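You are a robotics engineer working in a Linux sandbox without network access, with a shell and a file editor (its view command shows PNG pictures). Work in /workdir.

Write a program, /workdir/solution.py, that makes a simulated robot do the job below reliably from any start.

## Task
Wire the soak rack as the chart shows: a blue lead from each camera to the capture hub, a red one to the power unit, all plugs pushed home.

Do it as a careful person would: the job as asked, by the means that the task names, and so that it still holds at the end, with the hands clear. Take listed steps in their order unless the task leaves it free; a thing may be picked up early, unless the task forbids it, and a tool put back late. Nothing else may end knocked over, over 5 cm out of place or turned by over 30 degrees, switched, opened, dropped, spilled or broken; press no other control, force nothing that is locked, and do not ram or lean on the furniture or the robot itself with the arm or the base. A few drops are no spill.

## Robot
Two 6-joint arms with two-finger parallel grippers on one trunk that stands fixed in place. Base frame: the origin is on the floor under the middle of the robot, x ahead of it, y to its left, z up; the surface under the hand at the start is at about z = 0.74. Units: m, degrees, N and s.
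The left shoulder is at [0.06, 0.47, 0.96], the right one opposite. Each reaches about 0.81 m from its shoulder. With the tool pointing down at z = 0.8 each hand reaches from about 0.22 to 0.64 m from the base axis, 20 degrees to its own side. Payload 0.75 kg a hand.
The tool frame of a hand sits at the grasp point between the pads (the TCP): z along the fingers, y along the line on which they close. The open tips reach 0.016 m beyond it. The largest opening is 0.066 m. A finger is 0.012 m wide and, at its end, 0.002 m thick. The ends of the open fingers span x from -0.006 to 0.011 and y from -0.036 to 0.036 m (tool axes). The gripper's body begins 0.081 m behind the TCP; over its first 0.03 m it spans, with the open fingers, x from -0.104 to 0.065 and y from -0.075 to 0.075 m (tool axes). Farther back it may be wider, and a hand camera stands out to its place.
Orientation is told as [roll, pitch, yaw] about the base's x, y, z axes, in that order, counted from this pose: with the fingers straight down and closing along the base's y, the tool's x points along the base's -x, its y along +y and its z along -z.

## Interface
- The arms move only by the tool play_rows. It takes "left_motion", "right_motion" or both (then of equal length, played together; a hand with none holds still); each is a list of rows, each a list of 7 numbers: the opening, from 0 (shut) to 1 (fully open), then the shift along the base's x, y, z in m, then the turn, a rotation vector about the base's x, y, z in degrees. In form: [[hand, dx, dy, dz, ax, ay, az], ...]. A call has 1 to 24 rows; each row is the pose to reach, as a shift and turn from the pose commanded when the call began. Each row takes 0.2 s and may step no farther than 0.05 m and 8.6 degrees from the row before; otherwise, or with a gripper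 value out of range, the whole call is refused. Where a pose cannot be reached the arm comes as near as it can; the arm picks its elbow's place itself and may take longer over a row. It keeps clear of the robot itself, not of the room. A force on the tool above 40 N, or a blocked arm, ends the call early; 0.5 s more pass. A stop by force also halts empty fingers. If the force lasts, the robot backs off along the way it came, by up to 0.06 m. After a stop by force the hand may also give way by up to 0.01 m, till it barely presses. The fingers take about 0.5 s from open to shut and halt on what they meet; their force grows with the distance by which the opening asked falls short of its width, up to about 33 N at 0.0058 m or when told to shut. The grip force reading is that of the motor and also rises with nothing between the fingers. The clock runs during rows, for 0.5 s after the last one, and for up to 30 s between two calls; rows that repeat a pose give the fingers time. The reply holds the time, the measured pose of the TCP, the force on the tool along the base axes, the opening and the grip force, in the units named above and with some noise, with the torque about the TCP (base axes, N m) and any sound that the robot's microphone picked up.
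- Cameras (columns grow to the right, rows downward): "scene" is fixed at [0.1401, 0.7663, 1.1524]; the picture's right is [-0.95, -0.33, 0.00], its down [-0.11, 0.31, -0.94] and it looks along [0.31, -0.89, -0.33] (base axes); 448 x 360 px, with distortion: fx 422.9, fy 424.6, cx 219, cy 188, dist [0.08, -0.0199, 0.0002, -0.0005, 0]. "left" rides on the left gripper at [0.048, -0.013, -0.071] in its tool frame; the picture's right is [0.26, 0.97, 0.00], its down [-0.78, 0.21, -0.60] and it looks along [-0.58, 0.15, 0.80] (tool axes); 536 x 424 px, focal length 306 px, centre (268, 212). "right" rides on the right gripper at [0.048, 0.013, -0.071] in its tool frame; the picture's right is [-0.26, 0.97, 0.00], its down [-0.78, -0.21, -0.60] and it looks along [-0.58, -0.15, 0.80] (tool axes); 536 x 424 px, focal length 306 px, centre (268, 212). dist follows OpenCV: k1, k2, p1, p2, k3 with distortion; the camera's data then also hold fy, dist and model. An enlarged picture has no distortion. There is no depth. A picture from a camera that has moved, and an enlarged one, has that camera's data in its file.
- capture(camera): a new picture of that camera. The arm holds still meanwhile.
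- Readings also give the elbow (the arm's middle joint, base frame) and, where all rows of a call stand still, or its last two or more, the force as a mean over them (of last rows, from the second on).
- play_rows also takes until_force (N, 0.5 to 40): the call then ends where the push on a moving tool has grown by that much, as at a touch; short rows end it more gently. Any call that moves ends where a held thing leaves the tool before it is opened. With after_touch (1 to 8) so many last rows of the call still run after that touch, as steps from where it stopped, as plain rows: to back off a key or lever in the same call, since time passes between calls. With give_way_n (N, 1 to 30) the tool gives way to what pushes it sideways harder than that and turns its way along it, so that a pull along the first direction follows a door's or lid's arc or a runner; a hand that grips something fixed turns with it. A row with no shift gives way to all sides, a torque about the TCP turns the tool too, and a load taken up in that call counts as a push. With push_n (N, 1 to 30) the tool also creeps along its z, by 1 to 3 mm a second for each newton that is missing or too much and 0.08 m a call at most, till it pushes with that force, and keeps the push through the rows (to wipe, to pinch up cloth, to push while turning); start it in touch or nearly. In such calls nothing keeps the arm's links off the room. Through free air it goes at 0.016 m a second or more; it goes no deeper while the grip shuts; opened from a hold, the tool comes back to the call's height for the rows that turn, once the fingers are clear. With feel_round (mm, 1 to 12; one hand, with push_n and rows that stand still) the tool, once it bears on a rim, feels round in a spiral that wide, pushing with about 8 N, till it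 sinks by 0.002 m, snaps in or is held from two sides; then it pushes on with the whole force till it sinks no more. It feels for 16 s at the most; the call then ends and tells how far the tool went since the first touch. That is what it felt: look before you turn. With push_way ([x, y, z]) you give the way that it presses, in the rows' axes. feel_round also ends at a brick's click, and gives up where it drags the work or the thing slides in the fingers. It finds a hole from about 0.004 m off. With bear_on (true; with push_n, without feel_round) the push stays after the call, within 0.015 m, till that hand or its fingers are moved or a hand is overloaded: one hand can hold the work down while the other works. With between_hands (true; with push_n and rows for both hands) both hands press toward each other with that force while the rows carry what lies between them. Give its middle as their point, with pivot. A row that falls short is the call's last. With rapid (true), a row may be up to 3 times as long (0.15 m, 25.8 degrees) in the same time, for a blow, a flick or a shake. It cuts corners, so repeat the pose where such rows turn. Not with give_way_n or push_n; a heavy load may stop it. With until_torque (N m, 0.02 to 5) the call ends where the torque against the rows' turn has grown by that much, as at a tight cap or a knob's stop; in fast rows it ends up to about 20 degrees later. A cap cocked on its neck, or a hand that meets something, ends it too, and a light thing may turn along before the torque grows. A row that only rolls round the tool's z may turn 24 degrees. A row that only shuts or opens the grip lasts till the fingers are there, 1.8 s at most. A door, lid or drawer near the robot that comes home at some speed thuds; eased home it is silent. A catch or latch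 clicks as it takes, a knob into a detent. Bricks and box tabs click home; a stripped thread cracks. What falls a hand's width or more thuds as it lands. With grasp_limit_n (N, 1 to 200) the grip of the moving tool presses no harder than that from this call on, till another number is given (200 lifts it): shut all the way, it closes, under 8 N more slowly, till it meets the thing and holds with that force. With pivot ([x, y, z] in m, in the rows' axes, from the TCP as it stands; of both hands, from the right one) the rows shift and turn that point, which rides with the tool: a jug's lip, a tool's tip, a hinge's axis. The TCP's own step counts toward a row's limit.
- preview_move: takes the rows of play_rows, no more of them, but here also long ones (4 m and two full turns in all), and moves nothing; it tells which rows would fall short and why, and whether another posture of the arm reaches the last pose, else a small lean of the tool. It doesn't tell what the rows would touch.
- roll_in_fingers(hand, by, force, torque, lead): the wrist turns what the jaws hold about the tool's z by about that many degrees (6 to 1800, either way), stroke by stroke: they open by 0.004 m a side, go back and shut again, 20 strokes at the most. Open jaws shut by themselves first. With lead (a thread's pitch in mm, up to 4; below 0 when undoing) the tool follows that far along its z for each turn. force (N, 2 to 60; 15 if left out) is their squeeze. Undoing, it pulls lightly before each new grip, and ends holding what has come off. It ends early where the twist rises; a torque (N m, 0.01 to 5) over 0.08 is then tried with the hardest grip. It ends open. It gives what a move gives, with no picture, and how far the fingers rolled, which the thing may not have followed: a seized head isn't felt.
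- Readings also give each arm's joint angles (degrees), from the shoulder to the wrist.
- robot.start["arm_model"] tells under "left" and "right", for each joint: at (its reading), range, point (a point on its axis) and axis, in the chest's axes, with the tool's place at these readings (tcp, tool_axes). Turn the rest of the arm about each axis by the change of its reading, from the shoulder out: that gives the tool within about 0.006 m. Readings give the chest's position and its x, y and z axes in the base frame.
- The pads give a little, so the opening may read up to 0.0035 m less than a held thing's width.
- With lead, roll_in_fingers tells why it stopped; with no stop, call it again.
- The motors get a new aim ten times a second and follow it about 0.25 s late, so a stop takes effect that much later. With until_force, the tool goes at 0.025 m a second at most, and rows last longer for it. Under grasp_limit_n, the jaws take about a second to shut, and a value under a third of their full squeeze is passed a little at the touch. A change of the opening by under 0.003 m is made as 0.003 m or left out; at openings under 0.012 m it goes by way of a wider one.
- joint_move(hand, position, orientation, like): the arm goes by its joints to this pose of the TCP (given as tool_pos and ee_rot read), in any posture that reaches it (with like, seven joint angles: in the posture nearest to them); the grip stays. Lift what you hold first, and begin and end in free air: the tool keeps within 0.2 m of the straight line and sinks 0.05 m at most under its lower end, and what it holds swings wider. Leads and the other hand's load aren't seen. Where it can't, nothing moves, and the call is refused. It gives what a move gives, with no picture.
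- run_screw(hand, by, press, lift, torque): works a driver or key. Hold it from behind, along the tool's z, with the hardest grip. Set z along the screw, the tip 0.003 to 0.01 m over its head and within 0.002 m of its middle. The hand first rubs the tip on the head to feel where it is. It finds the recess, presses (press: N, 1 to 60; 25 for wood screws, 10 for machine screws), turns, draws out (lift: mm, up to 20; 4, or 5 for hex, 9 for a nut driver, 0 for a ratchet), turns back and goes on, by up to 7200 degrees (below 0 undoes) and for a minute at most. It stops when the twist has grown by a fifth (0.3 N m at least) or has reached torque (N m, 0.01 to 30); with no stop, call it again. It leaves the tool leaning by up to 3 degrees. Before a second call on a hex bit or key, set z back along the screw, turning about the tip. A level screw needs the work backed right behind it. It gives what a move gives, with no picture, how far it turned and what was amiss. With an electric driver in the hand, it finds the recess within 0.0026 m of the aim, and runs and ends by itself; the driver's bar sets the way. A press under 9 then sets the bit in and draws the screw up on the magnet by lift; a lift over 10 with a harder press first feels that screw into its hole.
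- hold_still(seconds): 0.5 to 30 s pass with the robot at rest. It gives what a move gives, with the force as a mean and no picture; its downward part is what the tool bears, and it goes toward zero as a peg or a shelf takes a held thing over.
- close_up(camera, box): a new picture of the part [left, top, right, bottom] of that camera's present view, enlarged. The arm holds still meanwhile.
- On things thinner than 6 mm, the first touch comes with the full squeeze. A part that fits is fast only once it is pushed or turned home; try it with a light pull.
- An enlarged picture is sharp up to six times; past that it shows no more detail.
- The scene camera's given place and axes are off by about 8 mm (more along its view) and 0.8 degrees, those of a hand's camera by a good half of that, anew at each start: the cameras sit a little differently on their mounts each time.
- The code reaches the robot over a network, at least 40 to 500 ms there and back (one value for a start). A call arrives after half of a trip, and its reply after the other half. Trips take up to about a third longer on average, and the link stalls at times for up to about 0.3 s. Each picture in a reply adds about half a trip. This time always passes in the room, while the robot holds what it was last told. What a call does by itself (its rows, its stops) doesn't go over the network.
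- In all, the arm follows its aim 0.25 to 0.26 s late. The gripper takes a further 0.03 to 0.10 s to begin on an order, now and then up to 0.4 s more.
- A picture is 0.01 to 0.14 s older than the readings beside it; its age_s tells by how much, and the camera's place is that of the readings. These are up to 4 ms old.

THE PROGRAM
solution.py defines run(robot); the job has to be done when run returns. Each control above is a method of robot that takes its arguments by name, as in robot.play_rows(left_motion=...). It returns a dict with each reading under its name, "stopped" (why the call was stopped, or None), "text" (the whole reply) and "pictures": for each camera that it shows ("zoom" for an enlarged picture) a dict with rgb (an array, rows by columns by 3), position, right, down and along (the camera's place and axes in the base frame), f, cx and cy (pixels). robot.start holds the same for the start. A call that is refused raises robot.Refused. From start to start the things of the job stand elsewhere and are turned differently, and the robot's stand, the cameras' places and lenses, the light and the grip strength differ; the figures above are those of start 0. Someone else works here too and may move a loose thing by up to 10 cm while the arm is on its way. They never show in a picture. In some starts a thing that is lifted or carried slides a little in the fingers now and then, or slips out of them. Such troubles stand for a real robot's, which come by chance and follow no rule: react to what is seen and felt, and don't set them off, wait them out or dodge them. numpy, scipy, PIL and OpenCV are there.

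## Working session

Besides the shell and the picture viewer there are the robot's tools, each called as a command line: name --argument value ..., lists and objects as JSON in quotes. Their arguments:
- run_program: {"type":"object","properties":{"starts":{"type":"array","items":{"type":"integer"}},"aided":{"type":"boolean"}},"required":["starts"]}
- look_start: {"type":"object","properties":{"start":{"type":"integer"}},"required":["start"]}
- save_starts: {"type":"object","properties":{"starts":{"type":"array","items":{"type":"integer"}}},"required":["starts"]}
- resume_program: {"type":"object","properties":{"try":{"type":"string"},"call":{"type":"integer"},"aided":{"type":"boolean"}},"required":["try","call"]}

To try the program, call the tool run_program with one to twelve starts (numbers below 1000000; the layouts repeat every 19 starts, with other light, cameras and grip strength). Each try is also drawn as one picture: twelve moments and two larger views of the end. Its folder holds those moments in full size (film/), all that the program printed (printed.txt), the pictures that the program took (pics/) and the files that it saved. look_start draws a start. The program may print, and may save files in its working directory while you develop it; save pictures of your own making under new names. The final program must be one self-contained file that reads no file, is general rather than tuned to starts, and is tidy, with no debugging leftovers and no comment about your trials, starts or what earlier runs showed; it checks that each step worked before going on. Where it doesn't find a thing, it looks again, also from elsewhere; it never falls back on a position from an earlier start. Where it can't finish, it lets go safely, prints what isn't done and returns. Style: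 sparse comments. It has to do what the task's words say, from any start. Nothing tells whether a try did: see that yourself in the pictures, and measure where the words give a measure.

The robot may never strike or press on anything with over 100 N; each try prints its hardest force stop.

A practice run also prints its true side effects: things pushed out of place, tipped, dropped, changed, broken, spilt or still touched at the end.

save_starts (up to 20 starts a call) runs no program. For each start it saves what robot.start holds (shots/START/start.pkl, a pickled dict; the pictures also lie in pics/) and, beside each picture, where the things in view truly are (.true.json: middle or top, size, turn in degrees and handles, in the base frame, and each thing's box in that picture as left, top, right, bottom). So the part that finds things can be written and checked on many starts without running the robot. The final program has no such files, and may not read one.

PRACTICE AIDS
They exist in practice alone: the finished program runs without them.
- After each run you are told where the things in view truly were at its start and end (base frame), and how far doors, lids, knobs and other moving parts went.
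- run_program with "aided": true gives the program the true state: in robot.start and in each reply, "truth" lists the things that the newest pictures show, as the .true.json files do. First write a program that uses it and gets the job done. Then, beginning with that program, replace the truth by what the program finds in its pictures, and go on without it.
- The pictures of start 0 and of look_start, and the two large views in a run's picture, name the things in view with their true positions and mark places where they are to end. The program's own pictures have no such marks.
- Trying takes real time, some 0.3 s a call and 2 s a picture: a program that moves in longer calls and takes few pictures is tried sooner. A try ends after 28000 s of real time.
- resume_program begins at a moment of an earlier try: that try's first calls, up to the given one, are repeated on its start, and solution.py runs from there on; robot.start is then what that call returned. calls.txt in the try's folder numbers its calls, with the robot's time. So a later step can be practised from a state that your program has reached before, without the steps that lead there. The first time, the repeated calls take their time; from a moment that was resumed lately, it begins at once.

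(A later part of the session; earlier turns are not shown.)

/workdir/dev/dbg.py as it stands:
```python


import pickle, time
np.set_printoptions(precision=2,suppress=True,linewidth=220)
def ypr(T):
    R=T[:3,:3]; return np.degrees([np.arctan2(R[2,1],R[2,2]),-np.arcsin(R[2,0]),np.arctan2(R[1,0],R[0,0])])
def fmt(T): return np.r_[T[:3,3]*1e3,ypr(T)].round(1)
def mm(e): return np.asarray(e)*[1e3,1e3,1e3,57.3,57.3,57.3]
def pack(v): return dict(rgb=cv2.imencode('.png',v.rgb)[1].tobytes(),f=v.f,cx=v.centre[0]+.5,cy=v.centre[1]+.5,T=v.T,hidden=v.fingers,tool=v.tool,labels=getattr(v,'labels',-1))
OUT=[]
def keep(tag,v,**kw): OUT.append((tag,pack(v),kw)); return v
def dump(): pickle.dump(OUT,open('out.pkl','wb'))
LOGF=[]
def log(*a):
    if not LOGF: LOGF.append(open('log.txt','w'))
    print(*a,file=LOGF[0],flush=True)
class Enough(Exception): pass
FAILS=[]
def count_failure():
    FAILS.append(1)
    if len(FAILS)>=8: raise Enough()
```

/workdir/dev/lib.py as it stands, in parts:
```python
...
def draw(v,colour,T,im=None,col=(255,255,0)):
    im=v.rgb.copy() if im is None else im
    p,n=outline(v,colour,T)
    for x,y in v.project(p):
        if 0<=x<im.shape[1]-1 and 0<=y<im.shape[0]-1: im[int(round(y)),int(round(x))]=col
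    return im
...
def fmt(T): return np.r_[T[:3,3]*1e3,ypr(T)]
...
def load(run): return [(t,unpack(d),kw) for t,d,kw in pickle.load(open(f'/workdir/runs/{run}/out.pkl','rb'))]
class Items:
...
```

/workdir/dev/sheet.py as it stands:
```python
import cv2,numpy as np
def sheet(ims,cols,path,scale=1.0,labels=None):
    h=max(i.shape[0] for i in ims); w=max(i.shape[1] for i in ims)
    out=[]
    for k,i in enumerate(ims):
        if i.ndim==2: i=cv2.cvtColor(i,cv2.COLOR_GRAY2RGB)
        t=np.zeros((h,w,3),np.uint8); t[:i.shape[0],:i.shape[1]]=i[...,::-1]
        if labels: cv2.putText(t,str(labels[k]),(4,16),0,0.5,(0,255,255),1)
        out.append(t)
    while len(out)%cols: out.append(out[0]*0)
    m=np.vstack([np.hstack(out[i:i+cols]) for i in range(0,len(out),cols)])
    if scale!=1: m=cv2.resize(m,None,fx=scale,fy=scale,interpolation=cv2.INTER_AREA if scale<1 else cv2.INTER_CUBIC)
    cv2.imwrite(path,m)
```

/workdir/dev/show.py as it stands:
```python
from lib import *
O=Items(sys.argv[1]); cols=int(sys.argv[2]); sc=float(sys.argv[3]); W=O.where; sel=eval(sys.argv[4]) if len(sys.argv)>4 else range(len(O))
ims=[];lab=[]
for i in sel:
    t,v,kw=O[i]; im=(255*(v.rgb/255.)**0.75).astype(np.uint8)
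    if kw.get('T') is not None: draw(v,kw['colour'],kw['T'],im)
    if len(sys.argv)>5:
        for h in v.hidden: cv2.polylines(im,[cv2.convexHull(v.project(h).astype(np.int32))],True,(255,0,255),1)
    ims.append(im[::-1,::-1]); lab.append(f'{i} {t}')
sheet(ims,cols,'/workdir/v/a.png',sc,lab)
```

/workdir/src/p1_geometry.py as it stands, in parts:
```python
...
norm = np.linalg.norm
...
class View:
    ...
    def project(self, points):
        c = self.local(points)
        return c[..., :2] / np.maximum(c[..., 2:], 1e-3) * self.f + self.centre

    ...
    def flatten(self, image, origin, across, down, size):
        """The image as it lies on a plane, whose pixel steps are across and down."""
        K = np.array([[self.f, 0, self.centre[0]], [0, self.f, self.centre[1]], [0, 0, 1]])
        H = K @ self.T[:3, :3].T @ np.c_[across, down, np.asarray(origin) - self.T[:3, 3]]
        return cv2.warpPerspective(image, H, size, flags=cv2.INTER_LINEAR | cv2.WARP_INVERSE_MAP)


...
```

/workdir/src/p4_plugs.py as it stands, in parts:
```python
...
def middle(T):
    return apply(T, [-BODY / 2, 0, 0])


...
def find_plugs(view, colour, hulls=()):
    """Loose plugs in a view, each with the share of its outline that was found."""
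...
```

View /workdir/v/a.png

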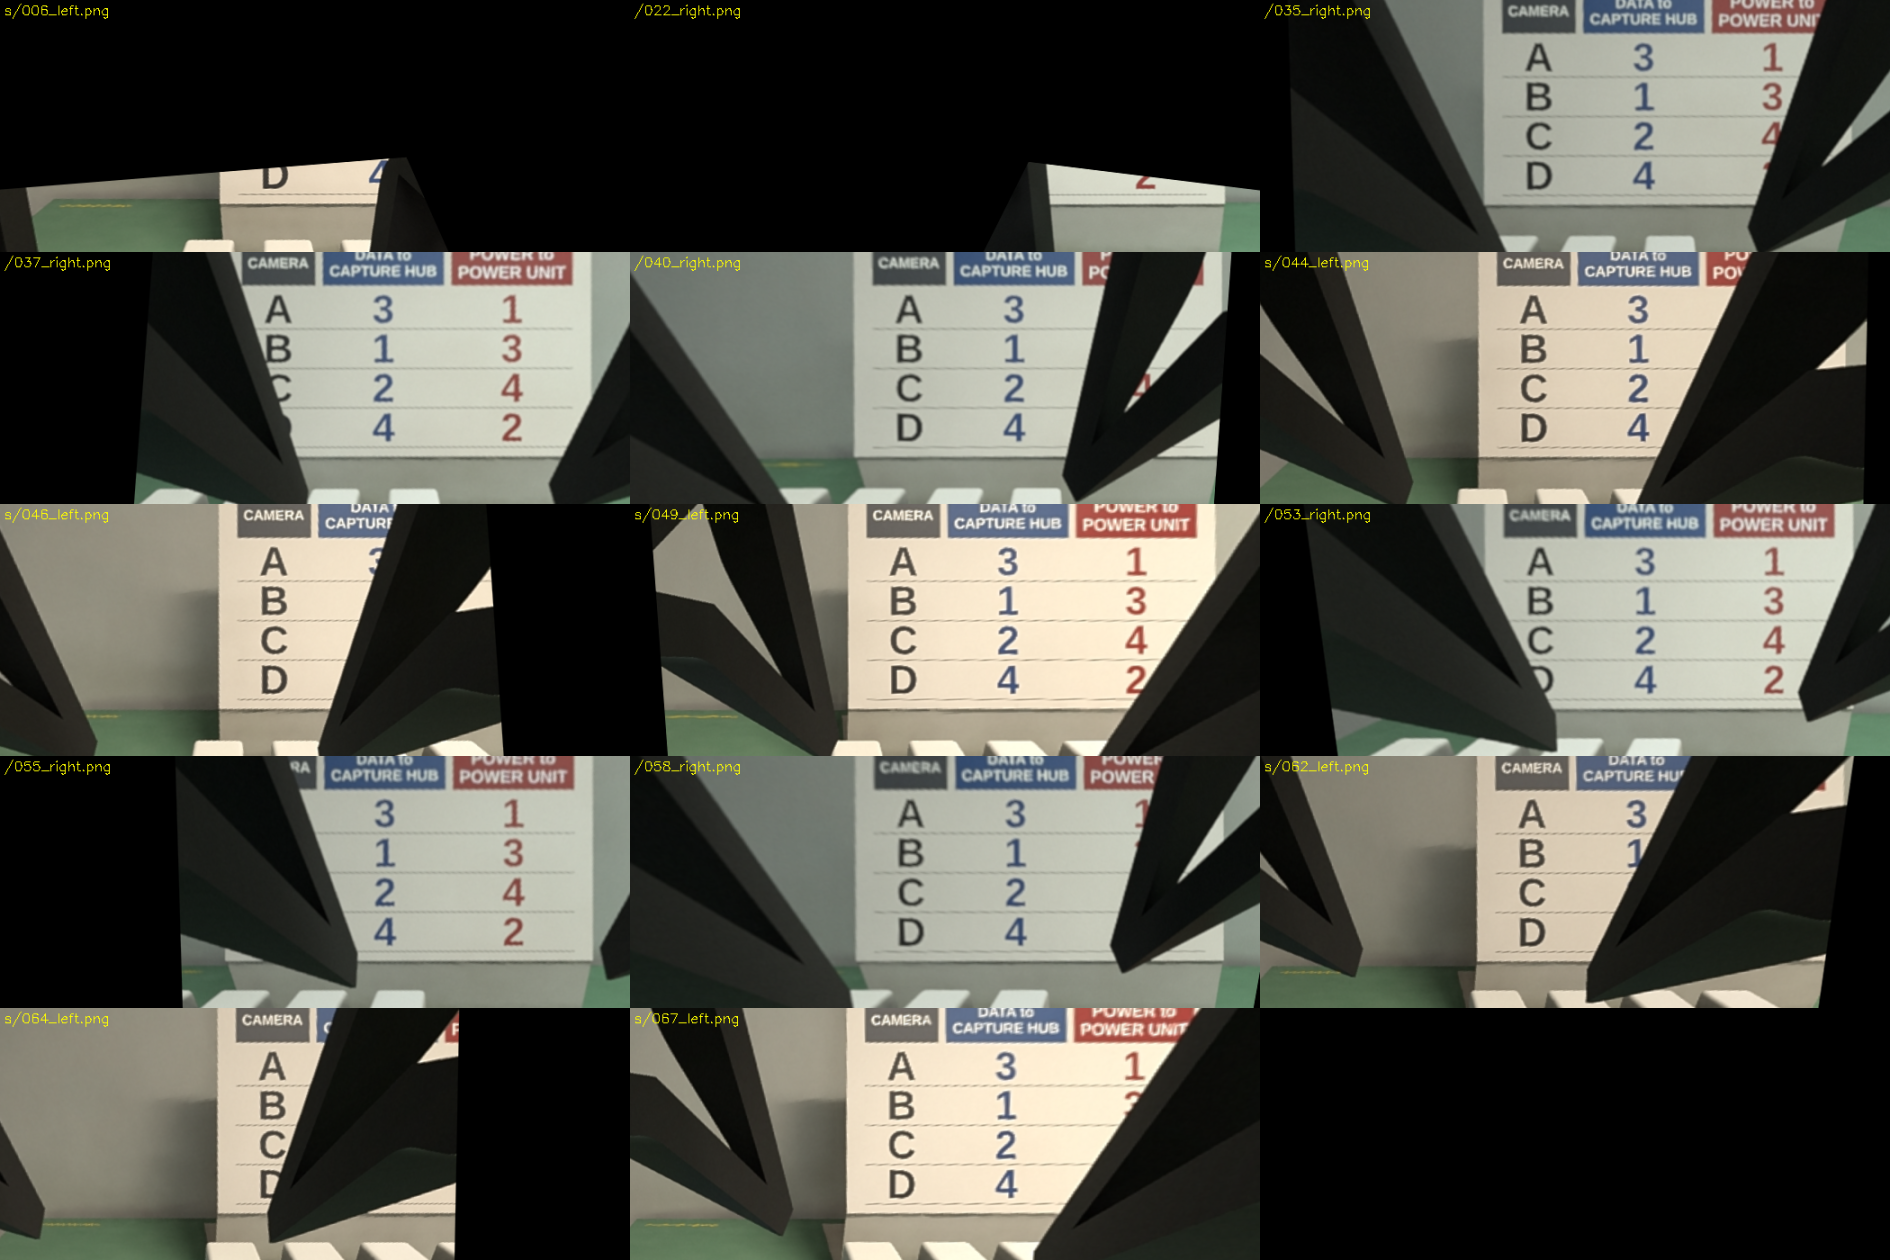

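```bash
cd /workdir && cat > dev/cast.py <<'E'
from lib import *
import json
for s in range(19):
    st=pickle.load(open(f'/workdir/shots/{s}/start.pkl','rb')); out=[]
    for side in('left','right'):
        rgb=cv2.GaussianBlur(st['pictures'][side]['rgb'].astype(np.float32),(0,0),1).reshape(-1,3); r,g,b=rgb.T
        mat=np.median(rgb[(g>1.08*r)&(g>1.08*b)&(g>60)],0)
        def tn(x): return (x[2]-x[1])/(x[2]+x[1]),(x[0]-x[1])/(x[0]+x[1])
        bl=rgb[(b>1.25*g)&(b>70)]; rd=rgb[(r>1.5*g)&(r>70)]
        B=np.median(tn(bl.T)[0]) if len(bl) else 0; R=np.median(tn(rd.T)[1]) if len(rd) else 0
        out.append(f'{mat.round()} mat tints {np.array(tn(mat))} blue {B:.2f} red {R:.2f}')
    print(s,' | '.join(out))
E
python dev/cast.py; python dev/show.py 015_start1 5 0.7 "[124,125,134,143,162,181,247,248,249,250,251,252,253,254,255,256,257,258,259,260]"; grep -n "pic 124" -A8 runs/015_start1/log.txt;  grep -n "pic 247" -A22 runs/015_start1/log.txt | cut -c1-170
```

```text
0 [ 72. 101.  84.] mat tints [-0.09 -0.17] blue 0.23 red 0.49 | [ 94. 129. 106.] mat tints [-0.1  -0.15] blue 0.24 red 0.38
1 [ 86. 120.  98.] mat tints [-0.1  -0.16] blue 0.20 red 0.41 | [ 90. 124. 102.] mat tints [-0.1  -0.16] blue 0.21 red 0.39
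2 [126. 157. 119.] mat tints [-0.14 -0.11] blue 0.17 red 0.35 | [101. 138. 109.] mat tints [-0.12 -0.15] blue 0.22 red 0.38
3 [111. 150. 120.] mat tints [-0.11 -0.15] blue 0.19 red 0.31 | [120. 153. 120.] mat tints [-0.12 -0.12] blue 0.20 red 0.38
4 [ 78. 110.  91.] mat tints [-0.1  -0.17] blue 0.22 red 0.43 | [ 98. 133. 110.] mat tints [-0.1  -0.15] blue 0.24 red 0.41
5 [100. 129. 101.] mat tints [-0.12 -0.13] blue 0.18 red 0.33 | [112. 145. 116.] mat tints [-0.11 -0.13] blue 0.22 red 0.39
6 [ 88. 117.  93.] mat tints [-0.12 -0.14] blue 0.20 red 0.43 | [113. 152. 124.] mat tints [-0.1  -0.15] blue 0.21 red 0.39
7 [ 84. 113.  91.] mat tints [-0.11 -0.15] blue 0.21 red 0.42 | [116. 162. 134.] mat tints [-0.09 -0.16] blue 0.23 red 0.37
8 [74. 97. 76.] mat tints [-0.12 -0.13] blue 0.19 red 0.40 | [ 98. 129. 105.] mat tints [-0.1  -0.14] blue 0.17 red 0.40
9 [ 89. 119.  99.] mat tints [-0.09 -0.14] blue 0.20 red 0.36 | [ 95. 129. 107.] mat tints [-0.09 -0.15] blue 0.18 red 0.39
10 [ 91. 120.  97.] mat tints [-0.11 -0.14] blue 0.20 red 0.43 | [105. 131. 102.] mat tints [-0.12 -0.11] blue 0.19 red 0.42
11 [ 95. 133. 119.] mat tints [-0.05 -0.17] blue 0.24 red 0.40 | [137. 186. 166.] mat tints [-0.06 -0.15] blue 0.22 red 0.36
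12 [ 95. 117.  91.] mat tints [-0.13 -0.11] blue 0.19 red 0.47 | [120. 141. 106.] mat tints [-0.14 -0.08] blue 0.22 red 0.45
13 [102. 130.  99.] mat tints [-0.13 -0.12] blue 0.17 red 0.29 | [108. 133. 102.] mat tints [-0.13 -0.1 ] blue 0.22 red 0.41
14 [116. 166. 146.] mat tints [-0.06 -0.18] blue 0.22 red 0.33 | [105. 145. 124.] mat tints [-0.08 -0.16] blue 0.27 red 0.37
15 [ 74. 102.  82.] mat tints [-0.11 -0.16] blue 0.22 red 0.50 | [109. 139. 109.] mat tints [-0.12 -0.12] blue 0.22 red 0.43
16 [112. 154. 126.] mat tints [-0.1  -0.16] blue 0.21 red 0.35 | [119. 156. 130.] mat tints [-0.09 -0.13] blue 0.18 red 0.39
17 [103. 139. 116.] mat tints [-0.09 -0.15] blue 0.21 red 0.32 | [132. 172. 147.] mat tints [-0.08 -0.13] blue 0.21 red 0.38
18 [104. 129.  99.] mat tints [-0.13 -0.11] blue 0.18 red 0.34 | [106. 137. 107.] mat tints [-0.13 -0.13] blue 0.20 red 0.41
302:== blue plug for camera B [-169.5  191.7    4.4   -0.2   -0.4   -1.8] t 1152.0 pic 124
303-  moved blue plug for camera A [-168.1  300.8    4.     1.2    0.2   11.9] [-168.1  294.1    5.2    0.3    0.4    1.1] 0.54
304-  moved blue plug for camera A [-168.1  294.1    5.2    0.3    0.4    1.1] [-168.3  300.2    4.8    0.1   -0.6   12.5] 0.81
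305-  moved blue plug for camera A [-168.3  300.2    4.8    0.1   -0.6   12.5] [-167.9  294.1    5.     0.1    0.7    1.3] 0.53
306-  moved blue plug for camera A [-167.8  294.8    5.     0.6    0.8    2.2] [-168.   300.9    4.2   -0.3    1.    12.3] 0.57
307-  FAILED it was not found
308-== blue plug for camera B [-169.5  191.7    4.4   -0.2   -0.4   -1.8] t 1228.9 pic 143
309-  moved blue plug for camera A [-168.   300.9    4.2   -0.3    1.    12.3] [-168.   294.     5.1    0.2    0.5    1. ] 0.55
310-  moved blue plug for camera A [-168.   294.     5.1    0.2    0.5    1. ] [-168.3  300.1    4.8    0.2   -0.6   12.4] 0.8
465:== blue plug for camera B [-169.5  191.7    4.4   -0.2   -0.4   -1.8] t 1816.7 pic 247
466-  moved blue plug for camera B [-169.5  191.7    4.4   -0.2   -0.4   -1.8] [-110.9  111.5    4.9    0.4   -0.   -33.4] 0.71
467-  close [-114.3  112.7   13.    63.5    4.8  -32.6] 0.72
468-  plan ('left', -22)
469-  grip -13 26 4.9
470-  hover [-2.5 -1.2  0.   2.9 -1.2  1.7] 0.54
471-  at [ 0.63 -0.63  0.21  0.3   0.01  0.57] 30.0
472-  FAILED the fingers closed to 0 mm
473-== blue plug for camera B [-117.8  109.5    5.     0.    -0.   -34.1] t 1876.9 pic 259
474-  moved blue plug for camera B [-117.8  109.5    5.     0.    -0.   -34.1] [-111.   112.     4.5    3.5    0.1  -44.6] 0.84
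475-  close [-111.6  112.3    4.3    2.     2.   -44.8] 0.83
476-  plan ('left', -22)
477-  grip -15 30 5.0
478-  hover [ 0.5 -0.1  0.8 -2.9 -2.2 -0.2] 0.93
479-  at [-0.15 -0.54 -0.66  0.09 -0.25  0.18] -0.0
480-  held [-1.5  0.1  0.5  0.8  2.  -0.1] 0.99 labels 1 play [ 0.    0.   -0.    0.01 -0.01 -0.  ] tip in plug [-13.71  -0.19  -2.62]
481-  lined [27.77 -1.09  0.04 -0.67 -2.04  0.05] 14
482-    step [-11.47   1.04  -0.49] [-10.1, 12.1, 3.0]
483-    step [-6.48 -0.05  0.61] [-1.5, 1.3, 2.6]
484-    step [-4.57  1.12  0.15] [-10.1, 12.2, 2.3]
485-    step [-2.29 -0.7   0.95] [-12.5, 13.8, 1.7]
486-    step [ 0.1  -0.24 -0.44] [-11.8, 13.0, 2.5]
487-    step [ 0.22 -0.91  0.07] [-13.7, 15.9, 2.9]
```

View /workdir/v/a.png

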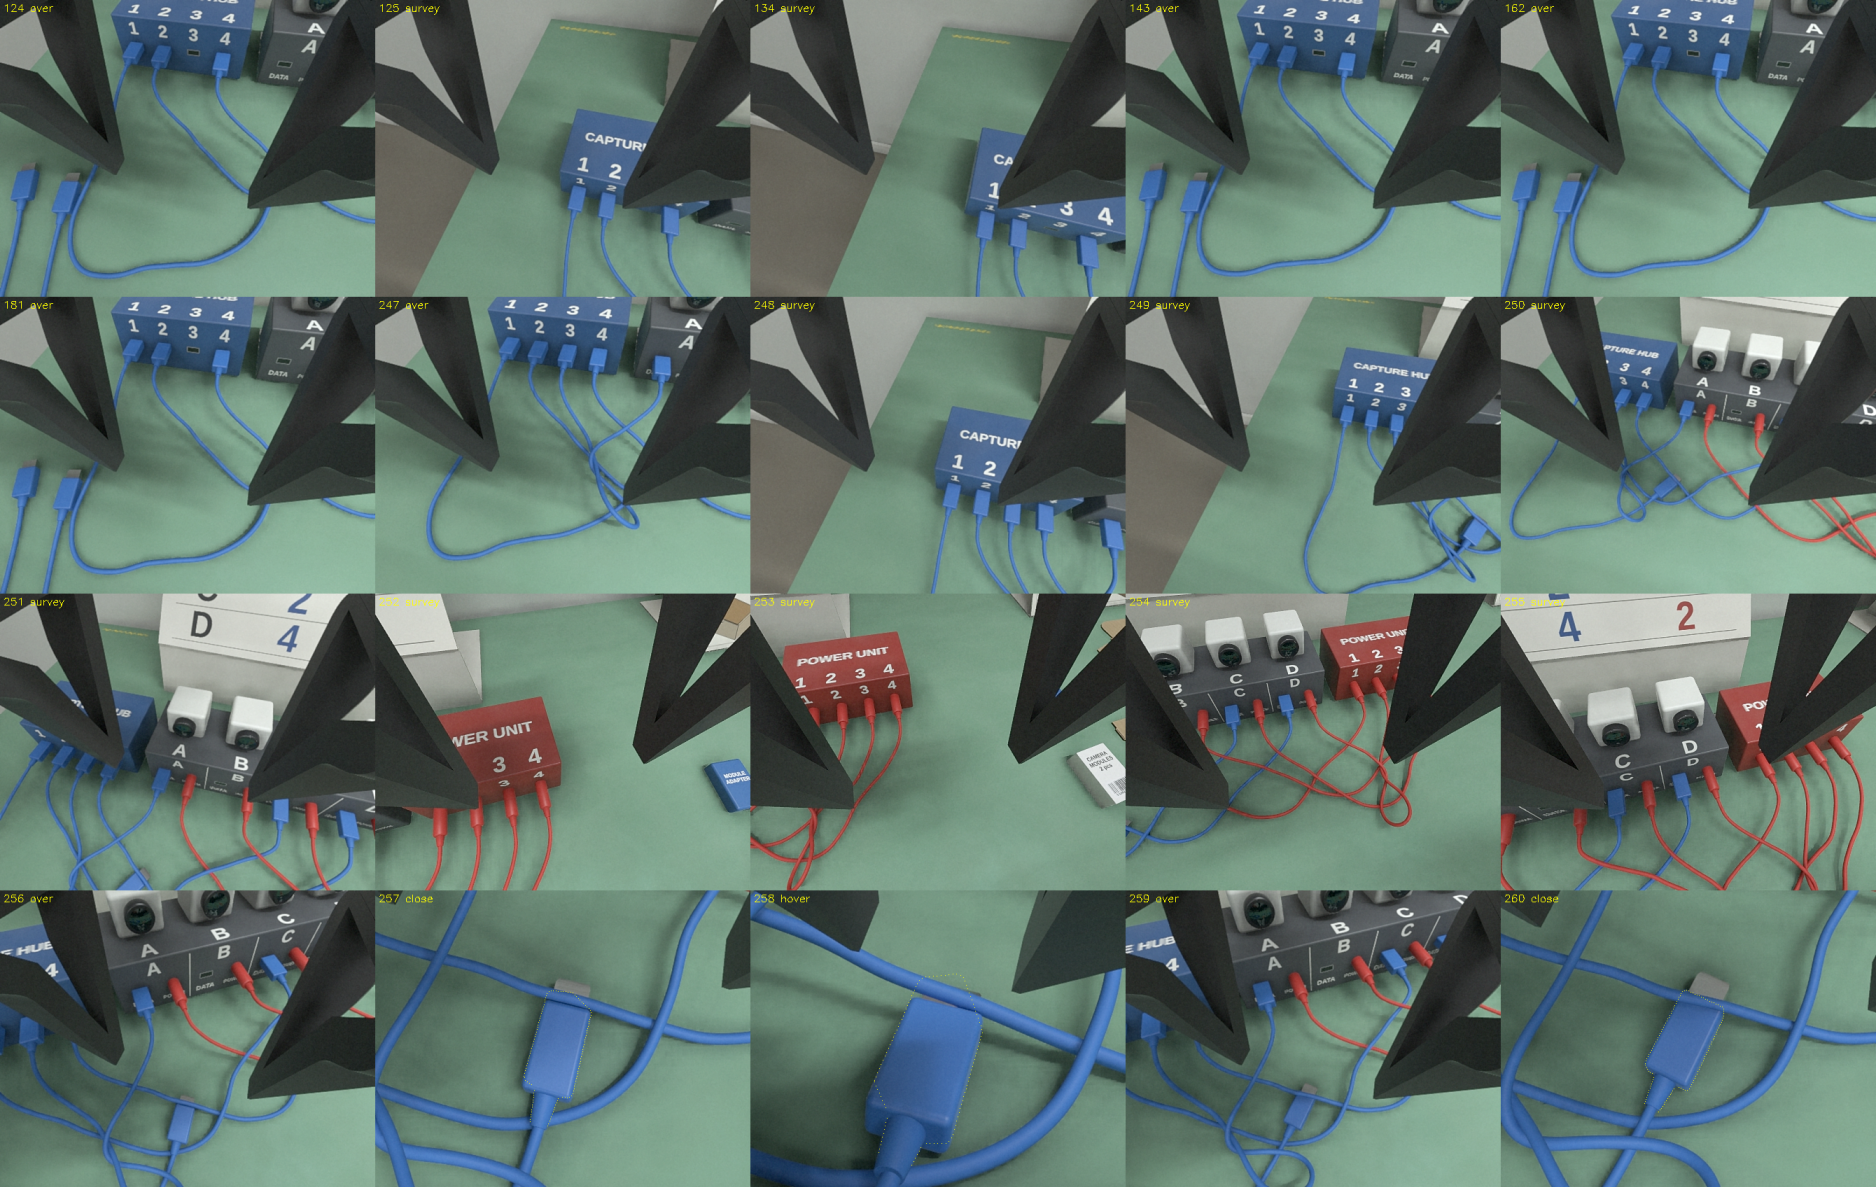

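```bash
cd /workdir && cat > dev/t21.py <<'E'
from lib import *
O=Items('015_start1'); P=np.array([-0.123,0.119,0.005]); ims=[];lab=[]
for i in range(124,143):
    t,v,kw=O[i]; px=v.project(P)
    if (px>10).all() and (px<v.size-10).all():
        f=find_plugs(v,'blue'); print(i,t,[(fmt(T).round().tolist(),round(s,2)) for T,s in f if norm(middle(T)-P)<0.05])
        ims.append(v.flatten(v.rgb,[P[0]+.06,P[1]+.06,.004],[0,-.0004,0],[-.0004,0,0],(300,300))); lab.append(str(i))
O=Items('015_start14')
for i in (12,13,60,61,62,179,180):
    t,v,kw=O[i]; im=v.rgb.copy()
    if kw.get('T') is not None: draw(v,kw['colour'],kw['T'],im)
    ims.append(cv2.resize(im[::-1,::-1],(380,300))); lab.append(f'14:{i} {t}')
ims=[np.pad(im,((0,0),(0,380-im.shape[1]),(0,0))) for im in ims]
sheet(ims,5,'/workdir/v/a.png',1,lab)
E
python dev/t21.py; grep -n "pic 12$" -A12 runs/015_start14/log.txt | cut -c1-170; grep -n "pic 178$" -A8 runs/015_start14/log.txt | cut -c1-170;  grep -n "pic 51$" -B6 -A3 runs/015_start1/log.txt | cut -c1-170
```

```text
124 over []
126 survey [([-147.0, 123.0, 5.0, -0.0, -0.0, 176.0], np.float64(0.57))]
127 survey [([-147.0, 126.0, 5.0, -1.0, 0.0, 173.0], np.float64(0.61))]
133 over []
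136 survey [([-147.0, 125.0, 5.0, -2.0, -0.0, 173.0], np.float64(0.56))]
142 over []
8:== tidy blue plug [-25.  298.8   4.7  -0.7   0.6   1.9] [-170.  327.    5.    0.   -0.    0.] t 134.8 pic 12
9-  FAILED it was not found
10-  moved blue plug [-25.4 298.    4.6  -4.1  -0.9   1.5] [-18.8 297.7   5.   -2.   -0.5   0.3] 0.72
11-  moved blue plug [-132.2  282.3    4.8    0.     0.5   23.5] [-100.7  245.5    4.9   -0.1    0.1   31.4] 1.0
12-== tidy blue plug [-72.8  96.9   4.6  -1.9   0.5   4.9] [-170.  103.    5.    0.   -0.    0.] t 222.6 pic 32
13-  close [-72.8  97.4   4.5   1.   -0.1   5.7] 1.0
14-  grip -14 30 13.9
15-  hover [-0.4  0.2  0.6 -0.7  0.8 -0.2] 1.0
16-  at [ 1.32  0.06  0.11  0.06 -0.16 -0.06] 0.0
17-== tidy blue plug [-68.1  49.1   4.1  -0.5   1.2   5. ] [-170.   57.    5.    0.   -0.    0.] t 258.2 pic 35
18-  close [-68.8  49.4   4.4   1.2   0.4   4.8] 0.99
19-  grip -14 30 21.6
20-  hover [-0.4  0.2  0.6 -0.8  0.1  0. ] 1.0
481:== blue plug for camera A [-178.8  250.1    5.     0.    -0.   -85. ] t 1758.7 pic 178
482-  moved blue plug for camera A [-178.8  250.1    5.     0.    -0.   -85. ] [-194.   248.9    4.8    1.     0.1 -137.6] 1.0
483-  close [-193.9  249.1    5.5   -2.8   -0.6 -137.6] 0.96
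484-  plan None
485-  relay left -20 180 [-193.8  250.1    5.     0.    -0.   -85. ]
486-  grip -14 30 10.7
487-  hover [ 2.1  0.7  1.9 -0.9  0.   1.7] 0.14
488-  FAILED it is no longer where it was
489-== blue plug for camera A [-193.9  249.1    5.5   -2.8   -0.6 -137.6] t 1778.8 pic 181
61-  at [ 0.16  0.46 -0.08  0.01 -0.09 -0.14] 0.0
62-== tidy red plug [-99.1 -74.7   5.2  -0.3  -0.1  -3.3] [-170.  -63.    6.    0.   -0.    0.] t 409.0 pic 47
63-  close [-99.1 -73.9   4.7  -1.7   0.5  -3.5] 0.98
64-  grip -14 26 21.2
65-  hover [-0.3  0.1  1.7  0.2 -0.8  0.2] 1.0
66-  at [-0.1   0.36  0.52  0.11  0.03 -0.25] -0.0
67:== tidy red plug [ -66.6 -276.4    5.9    0.    -0.5 -162.8] [-170. -273.    6.    0.   -0.    0.] t 437.7 pic 51
68-  FAILED it lies out of reach
69-  moved red plug [ -66.6 -276.4    5.9    0.    -0.5 -162.8] [ -39.2 -267.5    5.5   -0.1    0.6   17.4] 0.98
70-== tidy red plug [ -54.  -221.6    5.6    0.1    0.6   17.6] [-170. -237.    6.    0.   -0.    0.] t 442.7 pic 52
```

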